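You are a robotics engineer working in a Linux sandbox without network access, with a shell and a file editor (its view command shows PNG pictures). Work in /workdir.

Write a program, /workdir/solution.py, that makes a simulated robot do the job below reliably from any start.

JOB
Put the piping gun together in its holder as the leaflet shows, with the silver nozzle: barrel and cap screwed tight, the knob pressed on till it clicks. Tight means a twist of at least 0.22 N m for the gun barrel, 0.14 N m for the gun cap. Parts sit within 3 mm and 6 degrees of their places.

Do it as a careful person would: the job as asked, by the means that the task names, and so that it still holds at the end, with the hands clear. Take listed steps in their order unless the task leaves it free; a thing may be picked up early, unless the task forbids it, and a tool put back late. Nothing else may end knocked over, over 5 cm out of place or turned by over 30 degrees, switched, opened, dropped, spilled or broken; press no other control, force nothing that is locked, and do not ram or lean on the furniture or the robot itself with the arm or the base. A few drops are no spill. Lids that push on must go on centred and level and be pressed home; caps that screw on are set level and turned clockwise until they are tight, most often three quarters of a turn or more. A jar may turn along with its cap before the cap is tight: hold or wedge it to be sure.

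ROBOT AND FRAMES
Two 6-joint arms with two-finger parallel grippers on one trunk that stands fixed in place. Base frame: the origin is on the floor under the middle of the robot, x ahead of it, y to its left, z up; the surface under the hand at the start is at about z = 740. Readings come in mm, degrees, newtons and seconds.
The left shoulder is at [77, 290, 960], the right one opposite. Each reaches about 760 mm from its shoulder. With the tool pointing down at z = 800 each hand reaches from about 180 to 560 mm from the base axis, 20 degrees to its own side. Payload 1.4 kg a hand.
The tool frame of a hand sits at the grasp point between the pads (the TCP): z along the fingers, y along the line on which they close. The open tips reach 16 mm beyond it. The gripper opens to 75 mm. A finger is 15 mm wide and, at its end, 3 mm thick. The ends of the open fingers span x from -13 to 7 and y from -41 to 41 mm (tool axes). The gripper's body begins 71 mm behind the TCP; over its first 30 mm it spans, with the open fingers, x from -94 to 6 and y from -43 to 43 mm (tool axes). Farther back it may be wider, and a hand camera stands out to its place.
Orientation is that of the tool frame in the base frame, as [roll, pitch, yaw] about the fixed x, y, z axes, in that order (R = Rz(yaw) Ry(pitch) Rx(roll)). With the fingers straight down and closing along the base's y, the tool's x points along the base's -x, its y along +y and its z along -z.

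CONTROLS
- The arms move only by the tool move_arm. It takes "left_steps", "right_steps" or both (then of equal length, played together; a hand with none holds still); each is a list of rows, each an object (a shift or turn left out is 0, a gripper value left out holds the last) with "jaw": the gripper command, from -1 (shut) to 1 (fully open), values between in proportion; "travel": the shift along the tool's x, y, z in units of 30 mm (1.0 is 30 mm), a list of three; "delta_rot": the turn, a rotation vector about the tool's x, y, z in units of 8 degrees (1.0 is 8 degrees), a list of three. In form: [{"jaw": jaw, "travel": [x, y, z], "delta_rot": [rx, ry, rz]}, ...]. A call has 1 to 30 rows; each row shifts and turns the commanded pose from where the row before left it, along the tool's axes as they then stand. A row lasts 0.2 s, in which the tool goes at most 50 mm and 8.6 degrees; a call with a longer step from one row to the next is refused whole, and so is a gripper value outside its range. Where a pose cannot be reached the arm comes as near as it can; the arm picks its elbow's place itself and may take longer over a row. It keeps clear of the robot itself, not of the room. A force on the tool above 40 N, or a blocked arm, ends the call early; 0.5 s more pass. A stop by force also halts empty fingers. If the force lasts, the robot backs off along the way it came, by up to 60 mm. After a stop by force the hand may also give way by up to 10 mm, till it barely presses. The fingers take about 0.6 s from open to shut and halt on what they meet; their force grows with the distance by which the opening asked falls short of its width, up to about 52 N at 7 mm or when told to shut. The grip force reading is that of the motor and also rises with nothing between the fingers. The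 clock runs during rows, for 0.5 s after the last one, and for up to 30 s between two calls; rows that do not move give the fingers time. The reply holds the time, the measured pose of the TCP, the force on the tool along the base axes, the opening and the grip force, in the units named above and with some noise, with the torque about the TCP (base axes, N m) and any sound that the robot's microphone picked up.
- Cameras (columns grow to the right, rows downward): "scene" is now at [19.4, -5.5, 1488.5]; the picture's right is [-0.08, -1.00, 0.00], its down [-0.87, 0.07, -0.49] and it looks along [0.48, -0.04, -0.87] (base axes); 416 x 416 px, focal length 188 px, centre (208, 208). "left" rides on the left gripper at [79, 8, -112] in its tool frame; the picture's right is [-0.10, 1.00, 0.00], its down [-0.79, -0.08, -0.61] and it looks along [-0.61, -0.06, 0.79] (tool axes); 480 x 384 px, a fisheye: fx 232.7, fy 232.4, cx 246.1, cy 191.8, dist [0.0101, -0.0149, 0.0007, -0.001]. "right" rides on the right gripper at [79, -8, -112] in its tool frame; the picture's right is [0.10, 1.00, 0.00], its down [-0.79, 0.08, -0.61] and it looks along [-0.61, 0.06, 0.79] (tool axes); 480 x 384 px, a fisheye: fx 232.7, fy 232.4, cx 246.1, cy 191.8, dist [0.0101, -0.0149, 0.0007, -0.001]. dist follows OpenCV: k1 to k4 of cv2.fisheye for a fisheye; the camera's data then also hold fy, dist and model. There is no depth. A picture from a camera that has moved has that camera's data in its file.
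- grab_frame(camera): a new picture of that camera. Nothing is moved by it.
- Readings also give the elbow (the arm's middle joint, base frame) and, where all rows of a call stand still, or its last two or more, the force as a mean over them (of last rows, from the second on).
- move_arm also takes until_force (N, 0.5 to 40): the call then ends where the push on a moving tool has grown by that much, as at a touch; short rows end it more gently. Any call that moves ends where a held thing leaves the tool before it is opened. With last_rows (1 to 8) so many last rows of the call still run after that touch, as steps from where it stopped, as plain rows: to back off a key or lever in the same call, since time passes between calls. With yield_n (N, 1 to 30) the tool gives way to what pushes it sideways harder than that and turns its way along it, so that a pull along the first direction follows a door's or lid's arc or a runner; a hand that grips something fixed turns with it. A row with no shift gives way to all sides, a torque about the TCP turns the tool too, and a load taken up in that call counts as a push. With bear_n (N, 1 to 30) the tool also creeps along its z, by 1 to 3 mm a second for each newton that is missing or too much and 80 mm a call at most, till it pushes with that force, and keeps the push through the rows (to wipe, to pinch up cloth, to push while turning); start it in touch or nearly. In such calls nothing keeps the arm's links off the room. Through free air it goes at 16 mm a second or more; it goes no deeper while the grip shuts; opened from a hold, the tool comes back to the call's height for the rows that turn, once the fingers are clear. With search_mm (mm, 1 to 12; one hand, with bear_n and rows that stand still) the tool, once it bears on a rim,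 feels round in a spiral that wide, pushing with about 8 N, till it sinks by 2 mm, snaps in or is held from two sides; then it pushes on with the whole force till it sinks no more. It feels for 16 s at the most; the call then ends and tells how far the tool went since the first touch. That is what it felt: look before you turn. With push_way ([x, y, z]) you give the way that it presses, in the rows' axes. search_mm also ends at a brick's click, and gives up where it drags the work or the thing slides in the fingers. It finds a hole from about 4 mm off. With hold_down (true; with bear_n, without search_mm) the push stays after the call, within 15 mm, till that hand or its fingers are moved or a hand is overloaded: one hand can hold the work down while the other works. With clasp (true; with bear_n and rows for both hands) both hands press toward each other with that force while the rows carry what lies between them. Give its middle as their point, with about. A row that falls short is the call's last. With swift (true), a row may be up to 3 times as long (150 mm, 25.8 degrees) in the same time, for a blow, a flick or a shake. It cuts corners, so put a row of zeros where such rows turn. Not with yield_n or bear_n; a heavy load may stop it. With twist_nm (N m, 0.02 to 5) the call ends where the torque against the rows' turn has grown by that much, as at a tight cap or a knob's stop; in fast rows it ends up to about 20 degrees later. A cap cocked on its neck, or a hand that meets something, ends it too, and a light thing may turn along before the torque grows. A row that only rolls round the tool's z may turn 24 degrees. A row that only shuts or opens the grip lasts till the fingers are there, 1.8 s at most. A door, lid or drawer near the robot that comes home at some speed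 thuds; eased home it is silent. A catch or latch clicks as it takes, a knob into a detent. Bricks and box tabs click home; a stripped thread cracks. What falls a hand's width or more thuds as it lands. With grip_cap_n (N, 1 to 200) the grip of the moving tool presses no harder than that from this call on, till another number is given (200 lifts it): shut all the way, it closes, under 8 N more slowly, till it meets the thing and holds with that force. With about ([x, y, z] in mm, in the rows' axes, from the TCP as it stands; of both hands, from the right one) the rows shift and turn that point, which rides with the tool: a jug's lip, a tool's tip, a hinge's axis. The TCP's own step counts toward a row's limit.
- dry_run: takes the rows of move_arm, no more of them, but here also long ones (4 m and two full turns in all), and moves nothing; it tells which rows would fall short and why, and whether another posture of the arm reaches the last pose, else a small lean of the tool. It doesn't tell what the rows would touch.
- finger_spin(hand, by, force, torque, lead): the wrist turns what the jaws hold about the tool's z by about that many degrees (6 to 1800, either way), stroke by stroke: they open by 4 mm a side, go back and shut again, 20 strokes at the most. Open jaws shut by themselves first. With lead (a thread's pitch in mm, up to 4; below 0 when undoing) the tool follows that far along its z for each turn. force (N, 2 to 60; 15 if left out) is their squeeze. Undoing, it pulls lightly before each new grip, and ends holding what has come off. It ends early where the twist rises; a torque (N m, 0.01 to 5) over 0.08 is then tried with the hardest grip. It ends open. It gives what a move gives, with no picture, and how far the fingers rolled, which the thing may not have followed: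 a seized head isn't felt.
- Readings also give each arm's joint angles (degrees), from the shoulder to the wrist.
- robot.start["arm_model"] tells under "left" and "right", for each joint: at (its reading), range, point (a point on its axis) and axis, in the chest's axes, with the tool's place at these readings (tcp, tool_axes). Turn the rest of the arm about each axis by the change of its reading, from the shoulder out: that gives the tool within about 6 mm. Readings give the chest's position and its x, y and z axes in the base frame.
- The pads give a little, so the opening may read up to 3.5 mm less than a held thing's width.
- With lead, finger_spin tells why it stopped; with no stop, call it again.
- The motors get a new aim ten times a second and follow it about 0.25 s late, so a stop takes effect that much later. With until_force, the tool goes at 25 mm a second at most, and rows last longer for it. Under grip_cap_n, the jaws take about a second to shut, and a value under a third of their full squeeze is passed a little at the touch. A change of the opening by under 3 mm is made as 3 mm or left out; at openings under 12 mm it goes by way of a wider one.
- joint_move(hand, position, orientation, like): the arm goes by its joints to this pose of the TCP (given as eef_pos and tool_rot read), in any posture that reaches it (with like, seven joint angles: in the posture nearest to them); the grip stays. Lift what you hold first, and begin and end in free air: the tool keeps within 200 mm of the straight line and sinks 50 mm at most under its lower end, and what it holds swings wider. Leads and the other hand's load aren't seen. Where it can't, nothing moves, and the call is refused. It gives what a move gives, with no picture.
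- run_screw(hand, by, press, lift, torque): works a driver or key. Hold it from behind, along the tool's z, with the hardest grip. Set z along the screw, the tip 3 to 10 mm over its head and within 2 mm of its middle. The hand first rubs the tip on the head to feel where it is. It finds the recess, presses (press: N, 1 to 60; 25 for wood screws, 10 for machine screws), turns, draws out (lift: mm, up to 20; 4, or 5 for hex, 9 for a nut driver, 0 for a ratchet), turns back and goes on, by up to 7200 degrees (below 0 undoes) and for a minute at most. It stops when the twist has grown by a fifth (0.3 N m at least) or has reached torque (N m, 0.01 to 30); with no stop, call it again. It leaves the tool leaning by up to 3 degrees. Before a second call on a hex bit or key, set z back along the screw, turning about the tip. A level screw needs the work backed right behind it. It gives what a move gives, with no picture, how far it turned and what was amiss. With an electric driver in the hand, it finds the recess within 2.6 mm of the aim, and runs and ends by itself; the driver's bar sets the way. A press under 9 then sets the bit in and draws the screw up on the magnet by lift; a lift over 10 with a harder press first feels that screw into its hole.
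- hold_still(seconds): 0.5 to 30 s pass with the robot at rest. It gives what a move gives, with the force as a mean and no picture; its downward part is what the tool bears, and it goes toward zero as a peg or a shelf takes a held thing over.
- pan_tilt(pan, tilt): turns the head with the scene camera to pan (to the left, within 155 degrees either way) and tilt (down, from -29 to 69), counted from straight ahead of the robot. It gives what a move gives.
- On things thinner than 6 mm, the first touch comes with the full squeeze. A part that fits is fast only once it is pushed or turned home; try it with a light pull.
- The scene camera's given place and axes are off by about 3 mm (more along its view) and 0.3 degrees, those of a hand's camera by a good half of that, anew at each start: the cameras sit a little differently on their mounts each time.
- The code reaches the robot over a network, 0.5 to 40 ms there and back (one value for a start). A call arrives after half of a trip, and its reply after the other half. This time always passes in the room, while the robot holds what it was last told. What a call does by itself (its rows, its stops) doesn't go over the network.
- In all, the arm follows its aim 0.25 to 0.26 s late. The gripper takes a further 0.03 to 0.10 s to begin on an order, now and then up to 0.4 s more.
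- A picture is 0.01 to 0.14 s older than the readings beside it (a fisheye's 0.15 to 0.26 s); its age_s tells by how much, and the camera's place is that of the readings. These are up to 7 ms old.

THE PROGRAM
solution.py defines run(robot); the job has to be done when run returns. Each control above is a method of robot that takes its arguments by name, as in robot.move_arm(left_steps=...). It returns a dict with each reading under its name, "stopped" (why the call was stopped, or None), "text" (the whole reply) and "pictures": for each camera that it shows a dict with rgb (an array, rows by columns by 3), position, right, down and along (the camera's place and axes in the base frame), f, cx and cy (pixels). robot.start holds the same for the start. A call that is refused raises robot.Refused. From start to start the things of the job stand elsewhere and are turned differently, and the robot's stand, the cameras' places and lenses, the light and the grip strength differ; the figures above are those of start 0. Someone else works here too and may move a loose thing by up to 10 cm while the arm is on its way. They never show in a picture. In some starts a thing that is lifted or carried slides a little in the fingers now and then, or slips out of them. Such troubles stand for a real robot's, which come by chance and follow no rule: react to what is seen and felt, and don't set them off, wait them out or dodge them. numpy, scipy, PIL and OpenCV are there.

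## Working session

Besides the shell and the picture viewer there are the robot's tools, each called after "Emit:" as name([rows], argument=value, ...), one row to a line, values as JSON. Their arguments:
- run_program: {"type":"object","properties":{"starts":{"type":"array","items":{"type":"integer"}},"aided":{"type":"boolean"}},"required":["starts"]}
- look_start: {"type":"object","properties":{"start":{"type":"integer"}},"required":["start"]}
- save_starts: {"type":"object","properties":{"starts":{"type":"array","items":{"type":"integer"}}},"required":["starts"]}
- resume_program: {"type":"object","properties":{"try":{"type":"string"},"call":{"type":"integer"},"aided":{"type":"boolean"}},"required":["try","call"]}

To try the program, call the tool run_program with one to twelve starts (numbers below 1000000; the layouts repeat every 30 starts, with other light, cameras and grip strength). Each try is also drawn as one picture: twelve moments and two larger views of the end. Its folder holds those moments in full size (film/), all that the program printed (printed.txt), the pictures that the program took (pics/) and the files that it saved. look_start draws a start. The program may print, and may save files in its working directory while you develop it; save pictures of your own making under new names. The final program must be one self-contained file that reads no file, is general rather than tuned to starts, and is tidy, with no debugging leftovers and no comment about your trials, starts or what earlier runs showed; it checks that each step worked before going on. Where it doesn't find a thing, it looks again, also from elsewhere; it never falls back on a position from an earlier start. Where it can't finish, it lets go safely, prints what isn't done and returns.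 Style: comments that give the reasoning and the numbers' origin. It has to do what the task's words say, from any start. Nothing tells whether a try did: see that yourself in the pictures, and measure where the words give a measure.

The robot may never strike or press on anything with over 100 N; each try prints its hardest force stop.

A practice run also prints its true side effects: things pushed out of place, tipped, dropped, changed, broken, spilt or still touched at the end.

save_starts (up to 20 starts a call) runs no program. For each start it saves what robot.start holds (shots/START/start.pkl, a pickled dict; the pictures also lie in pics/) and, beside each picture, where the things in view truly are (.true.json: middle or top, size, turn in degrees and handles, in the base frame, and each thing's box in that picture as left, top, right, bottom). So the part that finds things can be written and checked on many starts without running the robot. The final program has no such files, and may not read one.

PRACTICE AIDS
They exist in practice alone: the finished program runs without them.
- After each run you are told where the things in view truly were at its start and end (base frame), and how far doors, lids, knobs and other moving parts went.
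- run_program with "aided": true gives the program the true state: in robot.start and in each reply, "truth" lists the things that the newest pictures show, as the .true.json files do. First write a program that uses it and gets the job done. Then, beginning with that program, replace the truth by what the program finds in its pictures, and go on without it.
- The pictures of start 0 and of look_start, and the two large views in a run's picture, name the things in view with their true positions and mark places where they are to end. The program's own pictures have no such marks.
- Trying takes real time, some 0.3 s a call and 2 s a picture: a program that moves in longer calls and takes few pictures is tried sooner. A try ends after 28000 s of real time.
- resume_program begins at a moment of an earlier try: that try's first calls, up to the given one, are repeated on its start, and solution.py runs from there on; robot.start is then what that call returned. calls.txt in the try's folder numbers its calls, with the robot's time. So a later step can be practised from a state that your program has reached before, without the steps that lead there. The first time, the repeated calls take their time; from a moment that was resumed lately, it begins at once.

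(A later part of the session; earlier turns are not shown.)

```bash
cd /workdir && cat src/30_shapes.py src/40_camera.py
```

```text
# ---------------------------------------------------------------- shapes of the things

class Shape:
    """What a camera sees of a thing (its edges), what it hides, and the room that it takes.

    lines: (from, to[, facing]); rings: (radius, z[, 1 or -1 if only its near or far half shows]);
    stripes: dark rings painted on the side; flanks: (r0, z0, r1, z1), outlines of a cone;
    inside: tells which points lie in the material; blocks: (centre, half size, is round).
    """

    def __init__(self, inside, blocks, lines=(), rings=(), stripes=(), flanks=(), pitch=1.5):
        self.inside, self.blocks, self.flanks, self.pitch = inside, blocks, flanks, pitch
        rows = []
        for a, b, *facing in lines:
            a, b = np.array(a, float), np.array(b, float)
            for t in self.stations(norm(b - a)):
                rows.append([*(a + t * (b - a)), *unit(b - a), *(facing or [(0, 0, 0)])[0], 0])
        for dark, group in enumerate((rings, stripes)):
            for r, z, *half in group:
                for a in np.linspace(0, 2 * np.pi, int(2 * np.pi * r / pitch), endpoint=False):
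                    out = np.array([np.cos(a), np.sin(a), 0])
                    rows.append([*(r * out + z * Z), *np.cross(Z, out), *out * sum(half), dark])
        self.rows = np.array(rows)

    def stations(self, length):
        return np.linspace(0, 1, max(2, int(length / self.pitch)) + 2)[1:-1]

    def edges(self, eye):
        """Points, directions and stripe marks of the edges that face the eye."""
        rows = [self.rows[((eye - self.rows[:, :3]) * self.rows[:, 6:9]).sum(1) >= 0]]
        for r0, z0, r1, z1 in self.flanks:
            c = (r0 + (r1 - r0) * (eye[2] - z0) / (z1 - z0)) / (np.hypot(*eye[:2]) + 1e-9)
            for sign in (-1, 1) if abs(c) < 1 else ():
                a = np.arctan2(eye[1], eye[0]) + sign * np.arccos(c)
                out = np.array([np.cos(a), np.sin(a), 0])
                low, high = r0 * out + z0 * Z, r1 * out + z1 * Z
                rows.append([[*(low + t * (high - low)), *unit(high - low), 0, 0, 0, 0]
                             for t in self.stations(z1 - z0)])
        rows = np.vstack(rows)
        return rows[:, :3], rows[:, 3:6], rows[:, 9] > 0


def turned(profile, blocks, trim=None, **edges):
    """A round part from its (r, z) section; blocks are (radius, z from, z to)."""
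    # The section is drawn at 4 cells a mm and shrunk by 0.5 mm, so an edge does not hide itself.
    grid = np.zeros((600, 140), np.uint8)
    cv2.fillPoly(grid, [np.round((np.array(profile) + [0, 2]) * 64).astype(np.int32)], 1, shift=4)
    grid = cv2.erode(grid, np.ones((5, 5), np.uint8), borderType=cv2.BORDER_REPLICATE) > 0

    def inside(P):
        i = np.clip((P[..., 2] * 4 + 8.5).astype(int), 0, 599)
        j = np.minimum((np.hypot(P[..., 0], P[..., 1]) * 4 + .5).astype(int), 139)
        return grid[i, j] & trim(P) if trim else grid[i, j]

    return Shape(inside, [((0, 0, (a + b) / 2), (r, r, (b - a) / 2), True) for r, a, b in blocks],
                 **edges)


def rectangle(x, y):
    return np.array([(x, y), (-x, y), (-x, -y), (x, -y)])


def hexagon(across):
    a = np.radians(np.arange(0, 360, 60))
    return across / np.sqrt(3) * np.c_[np.cos(a), np.sin(a)]


def across_flats(P):
    x, y = np.abs(P[..., 0]), np.abs(P[..., 1])
    return np.maximum(2 * y, np.sqrt(3) * x + y)


def loop(corners, z):
    return [((*a, z), (*b, z)) for a, b in zip(corners, np.roll(corners, 1, 0))]


def posts(corners, z0, z1):
    return [((*a, z0), (*a, z1)) for a in corners]


def holder_shape():
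    """A foot plate with two ears, two walls, and a top plate with a six-sided pocket and a hole."""
    def inside(P):
        x, y, z = np.abs(P[..., 0]), np.abs(P[..., 1]), P[..., 2]
        top = ((np.maximum(x, y) < 35.5) & (z > 43.4) & (z < 57.2) & (np.hypot(x, y) > 16.2)
               & ((z < 48.3) | (across_flats(P) > 51 + 2 * np.maximum(0, z - 55.1))))
        walls = (x < 33.2) & (y > 27.8) & (y < 34.2) & (z < 44)
        return top | walls | (z < 3.2) & ((x < 39.2) & (y < 44.2) | (x < 11.7) & (y < 66.5))

    lines = (loop(rectangle(36, 36), 57.7) + posts(rectangle(36, 36), 42.9, 57.7)
             + loop(hexagon(53.9), 57.7) + loop(hexagon(50), 55.6)
             + posts(rectangle(33.7, 34.7), 3.7, 42.9) + posts(rectangle(33.7, 27.3), 3.7, 42.9))
    for s in (-1, 1):
        lines.append(((36 * s, -36, 42.9), (36 * s, 36, 42.9)))
        # Of a thin plate's two edges only the one that borders on the table is sharp.
        for a, b, out, thick in (((39.8 * s, -44.8), (39.8 * s, 44.8), s * X, 3.7),
                                 ((12.2, 44.8 * s), (39.8, 44.8 * s), s * Y, 3.7),
                                 ((-12.2, 44.8 * s), (-39.8, 44.8 * s), s * Y, 3.7),
                                 ((-12.2, 67 * s), (12.2, 67 * s), s * Y, 3),
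                                 ((12.2, 44.8 * s), (12.2, 67 * s), X, 3),
                                 ((-12.2, 44.8 * s), (-12.2, 67 * s), -X, 3)):
            lines += [((*a, 0), (*b, 0), out), ((*a, thick), (*b, thick), -out)]
    return Shape(inside, [((0, 0, 29), (36, 36, 28.7), False), ((0, 0, 2), (40, 45, 2), False),
                          ((0, 0, 3), (12, 67, 4), False)],
                 lines, rings=[(15.7, 48.7), (15.7, 42.9)], pitch=2)


# Sizes in mm, from edge fits to the hand cameras' pictures. A part's z runs up its axis from its
# lower end, as it sits in the finished gun.
SHAPES = {
    "holder": holder_shape(),
    "collar": turned(
        [(15, 0), (30, 0), (30, 22), (20.6, 22), (20.6, 4), (15, 4)], [(27, 0, 22)],
        trim=lambda P: across_flats(P) < 48,
        lines=loop(hexagon(49), 0) + loop(hexagon(49), 22) + posts(hexagon(49), 0, 22),
        rings=[(20.9, 22, 1), (20.5, 21.4, -1), (15, 4, 1), (15, 0, -1)]),
    "nozzle": turned(
        [(4.6, 0), (6.1, 0), (14.2, 31.1), (19.5, 31.1), (19.5, 32.8), (12.3, 32.8)],
        [(8, 0, 10), (11, 10, 20), (14, 20, 31), (19.5, 31, 33)],
        rings=[(19.5, 32.8), (19.5, 31.1, 1), (12.3, 32.8), (6.1, 0)], flanks=[(6.1, 0, 14.2, 31.1)]),
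    "barrel": turned(
        [(0, 0), (20.1, 0), (20.1, 89.5), (0, 89.5)], [(20, 0, 90)],
        rings=[(19.3, 0, -1), (19.3, 89.5, -1), (20.1, 1.8, 1), (20.1, 19.8), (20.1, 77.5),
               (20.1, 87.3, 1), (13, 0), (18.9, 89.5)],
        stripes=[(20.1, z) for z in (30, 40, 50, 60, 70)], flanks=[(20.1, 1.8, 20.1, 87.3)]),
    "plunger": turned(
        [(0, 0), (17, 0), (17, 10.7), (6, 10.7), (6, 133.5), (0, 133.5)],
        [(17, 0, 11), (6, 11, 135)],
        rings=[(17, 0), (17, 10.7), (17, 4.7), (17, 8.2), (4.7, 133.5, -1)],
        flanks=[(17, 0, 17, 10.7), (6, 10.7, 6, 133)]),
    "cap": turned(
        [(21, 0), (25.9, 0), (25.9, 16), (23.9, 17.3), (6.5, 17.3), (6.5, 15), (21, 15)],
        [(26, 0, 18)],
        rings=[(25.9, 0), (23.9, 17.3, -1), (6.5, 17.3)], flanks=[(25.9, 0, 25.9, 16)]),
    "sleeve": turned(
        [(6.5, 0), (11.3, 0), (11.3, 21.6), (7, 21.6), (6.5, 20.8)], [(11.5, 0, 22)],
        rings=[(11.3, 0), (11.3, 21.6), (7, 21.6, 1), (6.5, 20.8, -1)],
        flanks=[(11.3, 0, 11.3, 21.6)], pitch=1),
    "knob": turned(
        [(0, 0), (12.3, 0), (12.3, 9.2), (16.9, 9.2), (16.9, 19.1), (14, 22.2), (0, 22.2)],
        [(12.5, 0, 9), (17, 9, 23)],
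        rings=[(12.3, 0), (16.9, 9.2), (16.9, 19.1), (14, 22.2)],
        flanks=[(16.9, 9.2, 16.9, 19.1), (12.3, 0, 12.3, 9.2)], pitch=1),
}


# ---------------------------------------------------------------- pictures

# Corners of one finger in the tool's frame, y counted outward from its pad.
FINGER = np.array([(7, 0, 16), (7, 3, 16), (-2, 0, 16), (-2, 3, 16), (7, 7, -15), (7, 24, -54),
                   (7, 24, -70), (7, 0, -70), (-62, 0, -64), (-62, 24, -64), (-19, 0, -3)], float)
SIGHT_STEPS = np.cumsum(np.linspace(1, 3.5, 60))     # mm along a line of sight, to test what hides
END_FOR_END = shift(0, 0, 90) @ turn(1, 180)         # turns the barrel round where it lies


def camera_pose(data):
    axes = np.c_[data["right"], data["down"], data["along"]]
    return frame(Rotation.from_matrix(axes).as_matrix(), data["position"])


@dataclass
class Fit:
    pose: np.ndarray
    information: np.ndarray      # of a small motion in the thing's own frame
    score: float                 # share of the expected edges that were found, 0 to 1


class Picture:
    def __init__(self, data):
        self.rgb = data["rgb"].astype(np.float32)
        self.pose = camera_pose(data)
        self.dist = data.get("dist")
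        self.focal = np.array([data["f"], data.get("fy", data["f"])])
        self.centre = np.array([data["cx"], data["cy"]]) - .5    # counted from pixel centres
        self.usable = np.zeros(self.rgb.shape[:2], np.uint8)
        self.usable[3:-3, 3:-3] = 1
        if self.dist is not None:                                # a fisheye's corners are black
            v, u = np.indices(self.usable.shape)
            self.usable[np.hypot(u - self.centre[0], v - self.centre[1]) > 238] = 0

    def bent(self, angle):
        # Beyond the lens's field (1.4 rad) the polynomial would fold back into the picture.
        return np.polyval([*self.dist[::-1], 1], np.minimum(angle, 1.4) ** 2)

    def pixels(self, points):
        P = carry(inverse(self.pose), points)
        if self.dist is None:
            return P[..., :2] / np.maximum(P[..., 2:], 1e-6) * self.focal + self.centre
        r = np.hypot(P[..., 0], P[..., 1]) + 1e-9
        angle = np.arctan2(r, P[..., 2])
        return P[..., :2] * (angle * self.bent(angle) / r)[..., None] * self.focal + self.centre

    def rays(self, uv):
        m = (np.asarray(uv, float) - self.centre) / self.focal
        if self.dist is None:
            ahead = np.ones_like(m[..., :1])
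        else:
            angle = d = norm(m)[..., None] + 1e-9
            for _ in range(5):
                angle = d / self.bent(angle)
            m, ahead = m / d * np.sin(angle), np.cos(angle)
        return unit(np.concatenate([m, ahead], -1)) @ self.pose[:3, :3].T

    def on_level(self, uv, z):
        """The points at the height z that these pixels show."""
        d, eye = self.rays(uv), self.pose[:3, 3]
        return eye + d * ((z - eye[2]) / np.minimum(d[..., 2], -1e-3))[..., None]

    def colours(self, uv):
        return cv2.remap(self.rgb, uv.astype(np.float32), None, cv2.INTER_CUBIC,
                         borderMode=cv2.BORDER_REPLICATE)

    @staticmethod
    def lookup(image, uv):
        i = np.clip(np.round(uv).astype(int), 0, np.array(image.shape[1::-1]) - 1)
        return image[i[..., 1], i[..., 0]]

    def hide_fingers(self, tool, width):
        hand = np.zeros_like(self.usable)
        hand[262:] = 1                                           # the gripper's body
        for side in (-1, 1):
            P = (FINGER + Y * width / 2) * [1, side, 1]
            P = np.vstack([(P[:, None] * t + P * (1 - t)).reshape(-1, 3) for t in (.25, .5)])
            outline = cv2.convexHull(np.round(self.pixels(carry(tool, P))).astype(np.int32))
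            cv2.fillConvexPoly(hand, outline, 1)
        self.usable[cv2.dilate(hand, np.ones((7, 7), np.uint8)) > 0] = 0

    def in_sight(self, name, pose, others):
        """The edges of a thing that neither it, the fingers nor the others (name: pose) hide."""
        shape, eye = SHAPES[name], carry(inverse(pose), self.pose[:3, 3])
        P, D, stripe = shape.edges(eye)
        keep = np.flatnonzero(self.lookup(self.usable, self.pixels(carry(pose, P))))
        sight = P[keep, None] + unit(eye - P[keep])[:, None] * SIGHT_STEPS[:, None]
        hidden = shape.inside(sight).any(1)
        for other, place in others.items():
            if other != name and norm(place[:3, 3] - pose[:3, 3]) < 260:
                hidden |= SHAPES[other].inside(carry(inverse(place) @ pose, sight)).any(1)
        keep = keep[~hidden]
        return P[keep], D[keep], stripe[keep]

    def traced(self, pose, P, D):
        """Pixels, directions and normals of edges in the picture."""
        uv = self.pixels(carry(pose, P))
        along = unit(self.pixels(carry(pose, P + .2 * D)) - uv)
        return uv, along, along[..., ::-1] * [1, -1]

    @cached_property
    def grain(self):
        """Each pixel's edge direction as a tensor, faded out under 3 grey levels a pixel (noise)."""
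        smooth = cv2.GaussianBlur(self.rgb, (0, 0), 1.2)
        gx, gy = cv2.Sobel(smooth, -1, 1, 0) / 8, cv2.Sobel(smooth, -1, 0, 1) / 8
        G = np.dstack([(gx * gx).mean(-1), (gx * gy).mean(-1), (gy * gy).mean(-1)])
        return G * (self.usable / (G[..., 0] + G[..., 2] + 9))[..., None]

    def best_of(self, name, poses, others):
        """(Merit, pose) of the one among like poses whose edges lie best along the picture's."""
        middle = poses[len(poses) // 2]
        P, D, stripe = self.in_sight(name, middle, others)
        P, D = P[~stripe], D[~stripe]
        if len(P) < 12:
            return -1, middle
        P, D = P[::len(P) // 120 + 1], D[::len(P) // 120 + 1]
        nx, ny = self.traced(middle, P, D)[2].T
        # Less 0.35 of the edge strength, so that clutter of all directions scores next to nothing.
        merit = (self.lookup(self.grain, self.pixels(carry(poses, P)))
                 * np.c_[nx * nx - .35, 2 * nx * ny, ny * ny - .35]).sum(-1).mean(-1)
        return merit.max(), poses[merit.argmax()]

    def nearest_edges(self, uv, along, normal, stripe, reach):
        """Offset along its normal, and weight, of the edge (or dark line) next to each point."""
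        s = np.arange(-reach - 2, reach + 2.01, .5)
        across = uv[:, None] + normal[:, None] * s[:, None]
        c = sum(self.colours(across + k * along[:, None]) for k in (-1, 0, 1)) / 3
        step = np.sqrt(np.square(c[:, 4:-2] - c[:, 2:-4]).mean(-1))
        valley = np.minimum(c[:, 6:], c[:, :-6]).mean(-1) - c[:, 3:-3].mean(-1)
        strength, s = np.where(stripe[:, None], valley, step), s[4:-4]
        a, b, c = strength[:, :-2], strength[:, 1:-1], strength[:, 2:]
        merit = ((b >= a) & (b > c)) * np.sqrt(np.maximum(b, 0)) * np.exp(-(s / reach) ** 2)
        at = np.arange(len(uv)), merit.argmax(1)
        a, b, c = a[at], b[at], c[at]
        weight = np.clip((b - 3) / 10, 0, 1) * (merit[at] > 0)
        peak = s[at[1]] + .25 * (a - c) / np.minimum(a - 2 * b + c, -1e-6)
        return np.where(weight > 0, peak, 0), weight

    def fit(self, name, guess, doubt, others, start=None, reaches=(6, 4, 3, 2, 2, 1.5)):
        """Moves a thing's edges onto the picture's; doubt is the covariance of the guess."""
        pose, prior = guess if start is None else start, np.linalg.inv(doubt)
        nudges = np.array([motion(x) for x in np.eye(6) * .02])
        for reach in reaches:
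            P, D, stripe = self.in_sight(name, pose, others)
            if len(P) < 12:
                return Fit(guess, np.zeros((6, 6)), 0.)
            uv, along, normal = self.traced(pose, P, D)
            offset, weight = self.nearest_edges(uv, along, normal, stripe, reach)
            J = ((self.pixels(carry(pose @ nudges, P)) - uv) * normal).sum(-1).T / .02
            pull, x = prior @ amounts(inverse(guess) @ pose), np.zeros(6)
            for scale in reach * np.array([1, .6, .4, .3]):      # stray edges count less and less
                w = weight / (1 + ((offset - J @ x) / scale) ** 2) ** 2
                information = J.T * w @ J
                x = np.linalg.solve(information + prior, J.T @ (w * offset) - pull)
            pose = pose @ motion(x)
        found = weight * (np.abs(offset - J @ x) < .8) * self.straight(uv + normal * offset[:, None], normal)
        return Fit(pose, information, float(found.sum() / max(len(P), 40)))    # a glimpse proves little

    def straight(self, uv, normal):
        """1 where the edges round a pixel run as expected, 0 on speckle, which has edges every way."""
        xx, xy, yy = self.lookup(cv2.GaussianBlur(self.grain, (0, 0), 1.5), uv).T
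        nx, ny = normal.T
        return ramp((xx * nx * nx + 2 * xy * nx * ny + yy * ny * ny) / (xx + yy + 1e-9), .6, .85)

    def ring(self, pose, radius, z):
        """Logarithms of the colours along a circle round a thing's axis."""
        points = carry(pose @ turn(2, np.arange(0, 360, 15)), (radius, 0, z))
        return np.log(np.abs(self.colours(self.pixels(points)[None])[0]) + 4)

    def hollow(self, pose, inner, outer, z):
        """How much darker a thing's face at z is at one radius than at another, from 0 to 1."""
        return ramp(np.mean(self.ring(pose, outer, z) - self.ring(pose, inner, z)), .05, .35)

    def steel_in(self, collar):
        """Whether the collar's floor is covered: steel mirrors only half of the pink round it."""
        floor, rim = (self.ring(collar, radius, z) @ (1, -1, 0) for radius, z in ((17, 4.5), (22.7, 22)))
        return np.percentile(floor, 20) < .88 * np.median(rim)

    def last_line(self, pose, others):
        """How plainly the barrel's line 20 mm from its top shows; there is none 20 from its foot."""
        P, D, stripe = self.in_sight("barrel", pose, others)
        last = stripe & (P[:, 2] > 65)
        if last.sum() < 8:
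            return 0.
        return self.nearest_edges(*self.traced(pose, P[last], D[last]), stripe[last], 1.5)[1].mean()
```

```bash
cd /workdir && cat src/50_arm.py src/60_survey.py
```

```text
# ---------------------------------------------------------------- one arm

STIFFNESS = np.radians([80, 80, 80, 10, 10, 10])     # N m a degree: torque over lag in a push
# What the motors do not see: give under the hand's weight (degrees a mm of lever), and gear play.
SAG = np.array([0, .11, 0, .44, .6, 0]) / 100
PLAY = np.array([.13, .03, .02, 0, .05, .06])
TRAIL, SOFT = 4., .4                 # a sinking tool trails by 4 mm; each mm more presses with 0.4 N
PINCH = np.array([1., 0., 9.])       # middle of the pads' bearing area, in the tool's frame


def ease(rows):
    """Shares of a move, row by row, that starts and ends gently and tops at 1 / rows a row."""
    count = int(rows * np.pi / 2) + 1
    return (1 - np.cos(np.pi * np.arange(1, count + 1) / count)) / 2


class Trouble(Exception):
    """A step did not work."""


class Calibration:
    """Where the hand truly is for given joint angles: a Kalman filter fed with views of the holder.

    Its state: the joints' zero errors, their errors that change from posture to posture, the
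    shoulder's misplacement and the hand camera's.
    """
    DRIFT = np.array([.05, .04, .04, .08, .08, .06])

    def __init__(self, side, mount):
        self.side, self.mount, self.shoulder = side, mount, shift(SHOULDER * [1, side, 1])
        self.state = np.zeros(24)
        self.state[[1, 16]] = .5, -.8          # the arm's root leans under its weight
        self.doubt = spread(.5, .5, .5, 3, 1, 4, *self.DRIFT, 12, 8, 4, .4, .5, .3,
                            1.5, 1.5, 1.5, .15, .15, .15)

    def allow_for(self, holder, doubt):
        """All is measured from the holder, so an error in its place is one more of the shoulder."""
        A = adjoint(inverse(self.shoulder) @ holder)
        self.doubt[12:18, 12:18] += A @ doubt @ A.T

    def age(self, travel):
        keep = np.ones(24)
        keep[6:12] = np.exp(-travel / 12)      # 12 degrees on, the posture counts as a new one
        self.state *= keep
        self.doubt *= np.outer(keep, keep)
        self.doubt[6:12, 6:12] += spread(*self.DRIFT) * (1 - keep[6] ** 2)

    def root(self):
        return self.shoulder @ motion(self.state[12:18]) @ inverse(self.shoulder)

    def errors(self, q):
        weight = carry(forward(self.side, q), (-40, 0, -90))     # the hand's centre of mass
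        levers = -np.degrees(jacobian(self.side, q, weight)[..., 2, :])
        return self.state[:6] + self.state[6:12] + SAG * levers

    def links(self, q):
        root = self.root()
        return [root @ F for F in links(self.side, q + self.errors(q))]

    def tool(self, q):
        return self.links(q)[-1]

    def angles(self, tool):
        q = joint_angles(self.side, inverse(self.root()) @ tool)
        return q - self.errors(q - self.state[:6])

    def lens(self):
        return self.mount @ motion(self.state[18:])

    def camera(self, q):
        """The camera's pose, and how it shifts and turns, in its own axes, with the state."""
        q = q + self.errors(q)
        T = forward(self.side, q) @ self.lens()
        J = np.kron(np.eye(2), T[:3, :3].T) @ jacobian(self.side, q, T[:3, 3])
        return self.root() @ T, np.hstack([J, J, adjoint(inverse(T) @ self.shoulder), np.eye(6)])

    def camera_doubt(self, q):
        J = self.camera(q)[1]
        return J @ self.doubt @ J.T + spread(.15, .15, .15, .03, .03, .03)

    def learn(self, q, camera, information):
        noise = np.linalg.inv(information + 1e-4 * np.eye(6)) + spread(.15, .15, .15, .03, .03, .03)
        before = self.state.copy()
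        for _ in range(3):
            T, J = self.camera(q)
            gain = self.doubt @ J.T @ np.linalg.inv(J @ self.doubt @ J.T + noise)
            self.state = before + gain @ (amounts(inverse(T) @ camera) + J @ (self.state - before))
        self.doubt -= gain @ J @ self.doubt


class Arm:
    def __init__(self, robot, name):
        self.robot, self.name, self.side = robot, name, SIDE[name]
        self.reply = robot.start
        self.motors = joint_angles(self.side, self.read_pose())
        self.q, self.aim = self.motors.copy(), self.motors.copy()
        self.aim_known = False
        self.model = Calibration(self.side, inverse(self.read_pose())
                                 @ camera_pose(robot.start["pictures"][name]))
        self.holds = None                      # the part in the fingers
        self.taken = self.held = None          # its pose in the tool's frame, at the grip and now
        self.mishaps = []                      # postures in which something went wrong

    def reading(self, what):
        return self.reply[f"{self.name}_{what}"]

    def read_pose(self):
        R = Rotation.from_euler("xyz", self.reading("tool_rot"), degrees=True).as_matrix()
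        return frame(R, self.reading("eef_pos"))

    def take_in(self, pose):
        """The pose is read finer than the joints are, so the angles are worked out from it."""
        self.motors = joint_angles(self.side, pose)
        q = np.clip(self.q, self.motors - PLAY, self.motors + PLAY)
        self.model.age(np.abs(q - self.q).max())
        self.q = q

    @property
    def tool(self):
        return self.model.tool(self.q)

    @property
    def width(self):
        return self.reading("width")

    @property
    def load(self):
        """The pose of the held part."""
        return self.tool @ self.held

    def play(self, aims, width=None, **options):
        """Sends joint aims as rows. Rows count from the last aim, so that is kept track of."""
        rows, path = [], [self.aim]
        for aim, w in zip(aims, np.broadcast_to(width, len(aims))):
            x = amounts(inverse(forward(self.side, path[-1])) @ forward(self.side, aim))
            parts = int(max(norm(x[:3]) / 47, norm(x[3:]) / 8.3)) + 1      # a row's limits: 50, 8.6
            for q in np.linspace(path[-1], aim, parts + 1)[1:]:
                x = amounts(inverse(forward(self.side, path[-1])) @ forward(self.side, q))
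                rows.append({"travel": list(x[:3] / 30), "delta_rot": list(x[3:] / 8)})
                if w is not None:
                    rows[-1]["jaw"] = float(np.clip(w / 37.5 - 1, -1, 1))
                path.append(q)
        for first in range(0, len(rows), 30):
            self.reply = self.robot.move_arm(**{f"{self.name}_steps": rows[first:first + 30]}, **options)
            self.take_in(self.read_pose())
            self.aim = path[min(first + 30, len(rows))]
            stop = self.reply["stopped"] or next((key for key in self.reply if "out of reach" in key), None)
            if stop:
                self.aim, self.aim_known = self.motors.copy(), False
                raise Trouble(stop)

    def anchor(self):
        """In free air: sets the aim outright, at the start and after a stop has shifted it."""
        if not self.aim_known:
            self.aim = self.motors.copy()
            self.reply = self.robot.joint_move(
                hand=self.name, position=self.reading("eef_pos"),
                orientation=self.reading("tool_rot"), like=self.reading("joint angles"))
            self.take_in(self.read_pose())
            self.aim_known = True

    def glide(self, stops, speed=45, width=None):
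        """Goes through joint postures, easing in and out of each; speed in mm (or 1/5.5 degree) a row."""
        aims = [self.aim]
        for stop in stops:
            T = forward(self.side, np.linspace(aims[-1], stop, 9))
            steps = np.array([amounts(step) for step in inverse(T[:-1]) @ T[1:]])
            size = 8 * max(norm(steps[:, :3]).max(), 5.5 * norm(steps[:, 3:]).max())
            aims += list(aims[-1] + np.outer(ease(size / speed), stop - aims[-1]))
        self.play(aims[1:] + aims[-1:], width)

    def follow(self, tools, lead=0, **options):
        """One row for each pose; lead is added to the joints' aims."""
        path = self.model.angles(tools)
        if joint_room(path).min() < -1:
            raise Trouble("the way is out of the arm's reach")
        self.play(path + lead, **options)

    def slide(self, tool, speed=20, **options):
        """Goes straight to a pose near by."""
        here = self.tool
        x = amounts(inverse(here) @ tool)
        shares = ease(max(norm(x[:3]), 5.5 * norm(x[3:])) / speed)
        self.follow(np.array([here @ motion(x * s) for s in shares]),
                    np.outer(1 - shares, self.aim - self.q), **options)

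    def push(self, way, rows=1):
        """Shifts the aim, and so keeps the lead that it has over the tool."""
        self.follow(shift(np.linspace(0, way, rows + 1)[1:]) @ self.model.tool(self.aim))

    def miss(self, tool, point):
        """By how much a point of the tool falls short of where that pose would have it."""
        return carry(tool, point) - carry(self.tool, point)

    def lead(self, point):
        return self.miss(self.model.tool(self.aim), point)

    def settle(self, tool, point=PINCH, within=.7, height=1., tries=8):
        """Friction leaves the tool 1 mm aside and 4 mm off in height; this adds the miss to the aim."""
        for _ in range(tries):
            miss = self.miss(tool, point)
            if norm(miss[:2]) < within and abs(miss[2]) < height:
                break
            self.push(miss * (.7, .7, .9))

    def give(self, force, point, torque=(0, 0, 0)):
        """The joint offsets with which the soft arm exerts a force (N) and a torque (N m)."""
        J = jacobian(self.side, self.q, carry(forward(self.side, self.q), point))
        return (np.degrees(J[:3].T @ force) / 1000 + J[3:].T @ torque) / STIFFNESS

    def sink(self, tool, point, creep, force):
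        """Goes down toward a pose until the tool bears with that force; tells the height left.

        While more than creep is left, it takes small steps and steers the point.
        """
        trim = self.lead(point) * (1, 1, 0)
        level = self.lead(point)[2] - self.miss(tool, point)[2]
        while True:
            miss = self.miss(tool, point)
            gap, push = -miss[2], SOFT * (-miss[2] - level - TRAIL)
            deflected = gap < creep and norm(miss[:2]) > 5       # it is sliding down the outside
            if push >= force or gap < -12 or deflected:
                return gap
            if gap > creep or norm(miss[:2]) > 1.5:
                trim += miss * (.5, .5, 0)
            touches = push > .6
            step = 3.5 if touches else 1.5 if gap > creep else np.clip(gap - 3, 2.5, 14)
            level -= step
            # An aim far beyond a touch would also push sideways; that part of it goes in as a force.
            ahead = min(gap - level, TRAIL + (0 if touches else step))
            heights = gap - ahead + (0 if touches else np.linspace(step, 0, int(step / 5) + 2)[1:])
            self.follow(shift(trim + np.outer(heights, Z)) @ tool,
                        self.give(-Z * SOFT * (gap - level - ahead), point))

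    def rub(self, radius):
        """Circles twice while it keeps pushing, so that a part on a rim finds its way in."""
        angles = np.linspace(0, 4 * np.pi, 17)
        ways = np.c_[np.cos(angles), np.sin(angles), 0 * angles] * radius
        self.follow(shift(np.vstack([ways, 0 * Z])) @ self.model.tool(self.aim))

    def relax(self):
        self.play(np.linspace(self.aim, self.q, 3 + int(norm(self.lead(PINCH)) / 20))[1:])

    def rise(self, height):
        """Straight up, as far as the arm reaches."""
        tools = shift(np.outer(np.linspace(height, 0, 6), Z)) @ self.tool
        self.slide(tools[np.argmax(joint_room(self.model.angles(tools)) > 0)])

    def close(self, squeeze):
        self.play([self.aim] * 6, 0, grip_cap_n=squeeze)

    def open(self, width):
        self.relax()
        self.play([self.aim] * 3, width, grip_cap_n=200)

    def look(self):
        # The arm is 0.25 s late and the picture as old again, so it would show the arm still moving.
        self.robot.hold_still(seconds=.5)
        picture = Picture(self.robot.grab_frame(camera=self.name)["pictures"][self.name])
        self.take_in(picture.pose @ inverse(self.model.mount))
        picture.pose = self.model.camera(self.q)[0]
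        picture.hide_fingers(picture.pose @ inverse(self.model.mount), self.width)
        return picture


# ---------------------------------------------------------------- finding things by colour

TABLE = 740.
MAP_ORIGIN, MAP_CELL, MAP_SIZE = np.array([0., -800.]), 4., (250, 400)   # what the arms can sweep
TINT = {"holder": "dark", "collar": "pink", "nozzle": "grey", "barrel": "white",
        "plunger": "white", "cap": "pink", "sleeve": "green", "knob": "pink"}
# A lying part, by its shape: the height of its origin over the table, and the slope of its axis.
RIMS = {"collar": [(24.5, 0)], "nozzle": [(5.6, 23.3)], "barrel": [(20, 0)], "plunger": [(17, -4.7)],
        "cap": [(25.9, 0)], "sleeve": [(11.3, 0)], "knob": [(16.9, 0), (11, 26.6)]}


def map_cells():
    return MAP_ORIGIN + MAP_CELL * np.moveaxis(np.indices(MAP_SIZE), 0, -1)


def length_of(name):
    return max(centre[2] + half[2] for centre, half, _ in SHAPES[name].blocks)


def middle_of(name, pose):
    return carry(pose, Z * length_of(name) / 2)


def is_lying(pose):
    return abs(pose[2, 2]) < .7


def as_laid_out(name, pose):
    """Parts are laid out standing as they go into the gun; only the barrel lies."""
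    return is_lying(pose) if name == "barrel" else pose[2, 2] > .7


def hull_points(block):
    centre, (x, y, z), is_round = block
    corners = hexagon(2 * x * .93) if is_round else rectangle(x, y)
    return np.vstack([np.c_[corners, np.full(len(corners), s * z)] for s in (-1, 1)]) + centre


def resting_poses(name, step):
    """The ways in which a thing can rest on the table, with its middle over the origin."""
    ways = [turn(2, a) for a in range(0, 180, step)] if name == "holder" else [np.eye(4)]
    if name not in ("holder", "plunger", "sleeve"):
        ways.append(shift(0, 0, length_of(name)) @ turn(1, 180))
    for radius, slope in RIMS.get(name, ()):
        lying = shift(0, 0, radius) @ turn(1, 90 - slope) @ turn(2, 30)
        ways += [turn(2, a) @ lying for a in range(0, 360, step)]
    return [shift(*-middle_of(name, T)[:2], TABLE) @ T for T in ways]


@cache
def skin(name):
    """Points all over a thing's surface; the nozzle's cone is left out, for it mirrors the table."""
    grid = np.moveaxis(np.mgrid[-42:43:1.5, -69:70:1.5, -.8:137:1.5], 0, -1)
    solid = SHAPES[name].inside(grid)
    points = grid[solid & ~ndimage.binary_erosion(solid)]
    return points[points[:, 2] > 24] if name == "nozzle" else points


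class Colours:
    """A picture's colours as ratios to the table's, which takes out the light's and the lens's cast."""

    def __init__(self, picture, ground):
        """ground: cells of the map that are bare table for the most part."""
        self.picture = picture
        self.zoom = 2 if picture.dist is None else .35           # makes a pixel about 2 mm
        self.cell_pixels = self.pixels(np.dstack([map_cells(), np.full(MAP_SIZE, TABLE)]))
        usable, rgb = (cv2.resize(image, None, fx=self.zoom, fy=self.zoom,
                                  interpolation=cv2.INTER_LINEAR if self.zoom > 1 else cv2.INTER_AREA)
                       for image in (picture.usable, picture.rgb))
        self.seen = usable > 0
        sample = self.cell_pixels[ground & Picture.lookup(self.seen, self.cell_pixels)]
        if not len(sample):
            raise Trouble("the table is not in sight")
        rgb = (rgb + 4) / np.median(Picture.lookup(rgb + 4, sample), 0)
        logs, wide = np.log(rgb), np.log(cv2.GaussianBlur(rgb, (0, 0), 3))
        light, red, blue = logs.mean(-1), logs[..., 0] - logs[..., 1], logs[..., 2] - logs[..., 1]
        # Against the blue-grey table, whose own ratios scatter by 0.02 and stay the same in shadow,
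        # pink has red 0.5 and blue 0.1, green red -0.4, wood and gold blue -0.4 or less, and white,
        # steel and the holder red - blue 0.1 to 0.15. A black hole takes the hue of its rim.
        plain = ramp(red, .25, .15) * ramp(red, -.12, -.02) * ramp(blue, -.25, -.15)
        plain_rim = ramp(norm(wide - wide.mean(-1, keepdims=True)), .25, .15)
        grey = plain * ramp(red - blue, .03, .11)
        self.maps = {
            "table": ramp(np.hypot(red, blue), .085, .04) * ramp(light, -.7, -.45) * ramp(light, .35, .2),
            "pink": ramp(red, .12, .36) * ramp(blue, -.06, .02),
            "green": ramp(red, -.05, -.22),
            "white": grey * ramp(light, -.55, -.25),
            "dark": np.maximum(plain * ramp(light, -.3, -.5), plain_rim * ramp(light, -1, -1.2)),
            "grey": plain_rim * np.maximum(grey, ramp(light, -.5, -.8))}

    def pixels(self, points):
        return (self.picture.pixels(points) + .5) * self.zoom - .5

    def on_level(self, uv, z):
        return self.picture.on_level((uv + .5) / self.zoom - .5, z)

    def outline(self, name, pose, margin):
        mask = np.zeros(self.seen.shape, np.uint8)
        for centre, half, is_round in SHAPES[name].blocks:
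            uv = self.pixels(carry(pose, hull_points((centre, np.add(half, margin), is_round))))
            cv2.fillConvexPoly(mask, cv2.convexHull(np.round(uv).astype(np.int32)), 1)
        return mask > 0

    def table_top(self):
        """Of the map's cells: those within the table's edges, and those of them that are covered."""
        bare = (Picture.lookup(self.maps["table"], self.cell_pixels) > .5).astype(np.uint8)
        bare = cv2.morphologyEx(bare, cv2.MORPH_OPEN, np.ones((3, 3), np.uint8))
        _, labels, stats, _ = cv2.connectedComponentsWithStats(bare)
        if len(stats) < 2:
            raise Trouble("the table is not in sight")
        cells = cv2.findNonZero((labels == 1 + stats[1:, cv2.CC_STAT_AREA].argmax()).astype(np.uint8))
        # What hides a corner of the table lies outside the hull, but within the rectangle.
        hull, box = (ndimage.binary_erosion(cv2.fillConvexPoly(np.zeros_like(bare), corners, 1), iterations=2)
                     for corners in (cv2.convexHull(cells), np.int32(cv2.boxPoints(cv2.minAreaRect(cells)))))
        return hull, box & (bare == 0)

    def keep_to(self, cells):
        """Leaves out all that lies off these cells of the map."""
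        v, u = np.indices(self.seen.shape)
        index = (self.on_level(np.dstack([u, v]), TABLE)[..., :2] - MAP_ORIGIN) / MAP_CELL
        self.seen &= Picture.lookup(cells, index[..., ::-1])

    def table_around(self, name, pose):
        """The share of bare table in a band round a thing's outline."""
        band = self.outline(name, pose, 16) & ~self.outline(name, pose, 6) & self.seen
        return self.maps["table"][band].sum() / (band.sum() + 1)

    def tint(self, name):
        return (self.maps[TINT[name]] * self.seen).astype(np.float32)

    def match(self, name, pose, tint, reach=12):
        """Slides a thing's outline over its colour: the best overlap (Dice's, 0 to 1) and its pose."""
        uv = self.pixels(carry(pose, skin(name)))
        corner = np.floor(uv.min(0)).astype(int) - 5
        size = np.ceil(uv.max(0)).astype(int) + 6 - corner
        if size.max() > 250:
            return 0., pose
        shape = np.zeros(size[::-1], np.float32)
        shape[tuple(np.round(uv - corner).astype(int).T[::-1])] = 1
        shape = cv2.morphologyEx(shape, cv2.MORPH_CLOSE, np.ones((2, 2)))
        around = cv2.dilate(shape, np.ones((9, 9)))
        shape = cv2.GaussianBlur(shape, (0, 0), 1)
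        colour, seen = (cv2.warpAffine(image, np.c_[np.eye(2), reach - corner], tuple(size + 2 * reach))
                        for image in (tint, self.seen.astype(np.float32)))
        # What is out of sight counts as half a miss.
        both, theirs, ours = (cv2.matchTemplate(a, b, cv2.TM_CCORR) for a, b in (
            (colour, shape), (colour * colour, around), (.5 + .5 * seen, shape * shape)))
        overlap = 2 * both / (theirs + ours)
        moved = np.array(np.unravel_index(overlap.argmax(), overlap.shape))[::-1] - reach
        middle = carry(pose, skin(name).mean(0))
        return float(overlap.max()), shift(
            self.on_level(self.pixels(middle) + moved, middle[2]) - middle) @ pose

    def patches(self, name, step):
        """For each patch of a thing's colour: (overlap, pose) of each way in which it might rest there."""
        tint = self.tint(name)
        centre, (radius, _, _), _ = max(SHAPES[name].blocks, key=lambda block: block[1][0])
        glow = cv2.GaussianBlur(tint, (0, 0), radius / 3)
        v, u = np.nonzero((glow == cv2.dilate(glow, np.ones((15, 15)))) & (glow > .2))
        ways = [(way, carry(way, centre)) for way in resting_poses(name, step)]
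        for k in np.argsort(-glow[v, u])[:14]:
            yield [self.match(name, shift(self.on_level(np.array([u[k], v[k]]), bulk[2]) - bulk) @ way, tint)
                   for way, bulk in ways]

    def likeness(self, name, overlap, pose):
        if not as_laid_out(name, pose):
            return .7 * overlap
        if name in ("collar", "nozzle"):
            return overlap * (.5 + .5 * self.picture.hollow(pose, *((9, 23, 22) if name == "collar" else (3, 16, 33))))
        return overlap * (1 - .5 * (name == "cap") * self.picture.hollow(pose, 12, 21, 17))

    def candidates(self, name):
        """(Likeness, pose) of a thing at each patch of its colour, the best first."""
        found = [best((self.likeness(name, *way), way[1]) for way in ways)
                 for ways in self.patches(name, 15 if name in ("holder", "barrel", "plunger") else 45)]
        return ranked(item for item in found if item[0] > .3)

    def assign(self, names, holder):
        """name: its candidates, less those that another thing explains better."""
        # What lies far from the holder is more likely the mill's.
        left = {name: ranked((score * (1 - .3 * ramp(norm(pose[:2, 3] - holder[:2, 3]), 350, 550)), pose)
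                             for score, pose in self.candidates(name)) for name in names}
        done = {}
        while any(left.values()):
            name = max(left, key=lambda n: left[n][0][0] if left[n] else 0)
            done[name] = left.pop(name)
            taken = self.outline(name, done[name][0][1], 2)
            left = {n: [c for c in found if Picture.lookup(
                taken, self.pixels(carry(c[1], skin(n)))).mean() < .5] for n, found in left.items()}
        return done
```

```bash
cd /workdir && cat src/70_bench.py
```

```text
# ---------------------------------------------------------------- free space

# Balls (x, y, z, radius) in the tool's frame. A finger's y counts outward from its pad.
FINGER_BALLS = np.array([(6, 1.5, 15, 1.5), (-1, 1.5, 15, 1.5), (3, 2, 6, 4), (-7, 2, 5, 4),
                         (1, 3, -6, 6), (-14, 3, -6, 6), (-1, 5, -22, 8), (-23, 5, -22, 9),
                         (-5, 11, -48, 13), (-26, 11, -46, 13), (-46, 11, -56, 13),
                         (-78, 10, -68, 14)], float)
BODY_BALLS = np.array([(x, y, -87, 18) for x in (-78, -55, -33, -10) for y in (-27, 0, 27)]
                      + [(-84, y, -72, 17) for y in (-28, 0, 28)]
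                      + [(-44, 0, z, 47) for z in (-125, -165, -205)]
                      + [(20, 0, -130, 22), (52, 0, -128, 20)], float)
CAMERA_RADIUS, FOREARM_RADII = 24, (45, 50, 62)      # the last one is the wrist's motor
# The robot's own body, as far as dry_run keeps the hand off it: the head's mast, the plinth on
# which the arms stand, and the radius about an arm's upper link.
BODY = [("mast", shift(0, 0, 1120), (40, 40, 380), True),
        ("plinth", shift(0, 0, 440), (170, 600, 440), False)]
UPPER_ARM_RADIUS = 52


def finger_balls(width):
    return np.vstack([(FINGER_BALLS + [0, width / 2, 0, 0]) * [1, s, 1, 1] for s in (-1, 1)])


def distance_from(points, pose, half, is_round):
    """From a box or an upright cylinder."""
    P = np.abs(carry(inverse(pose), points))
    if is_round:
        P[..., 0], P[..., 1] = np.hypot(P[..., 0], P[..., 1]), 0
    return norm(np.maximum(P - half, 0))


class Bench:
    """Where things are: the known ones by name and pose, all else as two maps of covered ground."""

    def __init__(self):
        self.places = {}
        self.open_cells = None       # cells of the map on which a part may lie
        self.tall = None             # cells that something tall covers
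        self.clutter = []            # (distance to the nearest covered cell, height)

    def map_table(self, top, covered):
        # Only the leaflets and the mill's body are over 130 mm across both ways.
        tall = cv2.morphologyEx(covered.astype(np.uint8), cv2.MORPH_OPEN, np.ones((33, 33)))
        self.tall = ndimage.binary_dilation(tall, iterations=4) & covered
        self.open_cells = top & ~self.tall

    def map_clutter(self, low):
        # The nozzle block and the mill's small parts are some 40 mm high, the leaflets 270.
        self.clutter = [(ndimage.distance_transform_edt(~cells) * MAP_CELL, TABLE + height)
                        for cells, height in ((low, 42), (self.tall, 270)) if cells.any()]

    def free_spots(self, name, wanted):
        """Three bare places of the table, well apart and as near as may be to the wanted one."""
        spots = map_cells()[ndimage.binary_erosion(self.open_cells, iterations=18)]
        gaps = self.distances(np.c_[spots, np.full(len(spots), TABLE + 10)])
        room = np.min([d for n, d in gaps.items() if n not in (name, "table")], 0) - length_of(name) / 2
        merit = np.minimum(room, 80) - norm(spots - wanted) / 5
        found = []
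        for _ in range(3):
            found.append(spots[merit.argmax()])
            merit[norm(spots - found[-1]) < 70] = -np.inf
        return found

    def distances(self, points):
        """name: the distance of each point from that thing."""
        found = {"table": points[..., 2] - TABLE}
        index = (points[..., 1::-1] - MAP_ORIGIN[::-1]) / MAP_CELL
        for k, (aside, top) in enumerate(self.clutter):
            found[k] = np.hypot(Picture.lookup(aside, index), np.maximum(points[..., 2] - top, 0))
        blocks = [(name, pose @ shift(centre), half, is_round) for name, pose in self.places.items()
                  for centre, half, is_round in SHAPES[name].blocks]
        for name, *block in blocks + BODY:
            found[name] = np.minimum(found.get(name, np.inf), distance_from(points, *block))
        return found

    def room(self, arm, q, width, near=(), load=None):
        """The arm's clearance in each posture. Fingers and load may touch the things in near."""
        frames = arm.model.links(q)
        close = [finger_balls(width)]
        if load is not None:
            name, held = load
            for centre, (r, _, h), _ in SHAPES[name].blocks:
                for z in np.linspace(-h, h, int(h / 10) + 2):
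                    ring = np.c_[hexagon(r * np.sqrt(3)), np.full(6, z)] + centre
                    close.append(np.c_[carry(held, ring), np.full(6, 2)])
        close = np.vstack(close)
        balls = np.vstack([close, BODY_BALLS, [*carry(arm.model.mount, -10 * Z), CAMERA_RADIUS]])
        forearm = carry(frames[2], np.linspace(.4, 1, 3)[:, None] * FOREARM)
        points = np.concatenate([carry(frames[-1], balls[:, :3]), forearm], -2)
        radii = np.r_[balls[:, 3], FOREARM_RADII]
        gaps = [(d - radii)[..., len(close) * (name in near):] for name, d in self.distances(points).items()]
        # The robot keeps clear of itself as though the fingers were wide open.
        balls = np.vstack([finger_balls(75), balls[2 * len(FINGER_BALLS):]])
        points = carry(frames[-1], balls[:, :3])
        own = carry(inverse(frames[1]) @ frames[-1], balls[:, :3])
        own[..., 2] -= np.clip(own[..., 2], 0, UPPER_ARM)
        own = [norm(own) - UPPER_ARM_RADIUS] + [distance_from(points, *block) for _, *block in BODY]
        return np.min([gap.min(-1) for gap in gaps + [d - balls[:, 3] for d in own]], 0)

    def costs(self, arm, tools, rise, width, near=(), load=None, least=2):
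        """How awkward it is to work at each of these poses, coming down by rise; inf if impossible."""
        q = np.array([arm.model.angles(shift(0, 0, z) @ tools)
                      for z in np.linspace(0, rise, int(np.ceil(rise / 30)) + 1)])
        reach, cost = joint_room(q).min(0), np.full(len(tools), np.inf)
        ok = reach > 3
        if ok.any():
            q = q[:, ok]
            room = self.room(arm, q, width, near, load).min(0)
            cost[ok] = np.where(room < least, np.inf,
                                2 * ramp(reach[ok], 18, 3) ** 2 + 4 * ramp(room, least + 22, least) ** 2
                                + (q[0, :, 5] / 90) ** 2 + ((q[0, :, 4] - 90) / 45) ** 2
                                + ramp(q[0, :, 0], 30, 70)       # reaching across the robot's middle
                                + sum(2 * ramp(norm(q[0] - bad), 30, 10) for bad in arm.mishaps))
        return cost

    def route(self, arm, goal, width):
        """Postures that lead to the goal with room to spare: the shortest way over a random roadmap."""
        load = (arm.holds, arm.held) if arm.holds else None
        ends = np.array([arm.q, goal])
        tools, ends_room = arm.model.tool(ends), self.room(arm, ends, width, load=load)
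        rng = np.random.default_rng(0)
        # Stops on the way: above or behind either end, and between them with the arm raised.
        rise = rng.uniform(10, 150, (40, 1, 1))
        lifted = (shift(rise * Z) @ tools @ shift(-rise * Z * rng.uniform(0, 2, (40, 1, 1)) ** 2)
                  @ turn(1, -rise[..., 0] * rng.uniform(0, .15, (40, 1))))
        between = ends[0] + rng.uniform(-.1, 1.1, (120, 1)) * (goal - ends[0]) + rng.uniform(
            0, 1, (120, 1)) * rng.normal((0, -20, -5, 0, 0, 0), (10, 10, 14, 18, 12, 12), (120, 6))
        stops = np.vstack([arm.model.angles(shift(rise[:8] * Z) @ tools).reshape(-1, 6),
                           arm.model.angles(lifted).reshape(-1, 6), between])
        stops = stops[joint_room(stops) > 2]

        for margin, slope in ((25, .25), (12, .1), (4, 0)):
            def is_free(q):
                # Near an end that has less room than the margin, as much as it has will do.
                away = norm(arm.model.tool(q)[:, None, :3, 3] - tools[:, :3, 3])
                need = np.minimum((ends_room - 1 + slope * away).min(-1), margin)
                return self.room(arm, q, width, load=load) >= need

            nodes = np.vstack([ends, stops[is_free(stops)]])
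            length = norm((nodes[:, None] - nodes) * (1, 1, 1, .8, .6, .5)) + 12    # 12 for a halt
            tested = set()
            for _ in range(250):
                total, before = csgraph.dijkstra(length, indices=1, return_predecessors=True)
                if total[0] > 1e4:
                    break
                path = [0]
                while path[-1] != 1:
                    path.append(before[path[-1]])
                for a, b in zip(path, path[1:]):
                    count = int(np.abs(nodes[a] - nodes[b]).max() / 1.5) + 2
                    if (a, b) not in tested and not is_free(np.linspace(nodes[a], nodes[b], count)).all():
                        length[a, b] = length[b, a] = 1e5
                        break
                    tested.add((a, b))
                else:
                    return nodes[path[1:]]
        raise Trouble("no free way for the arm")
```

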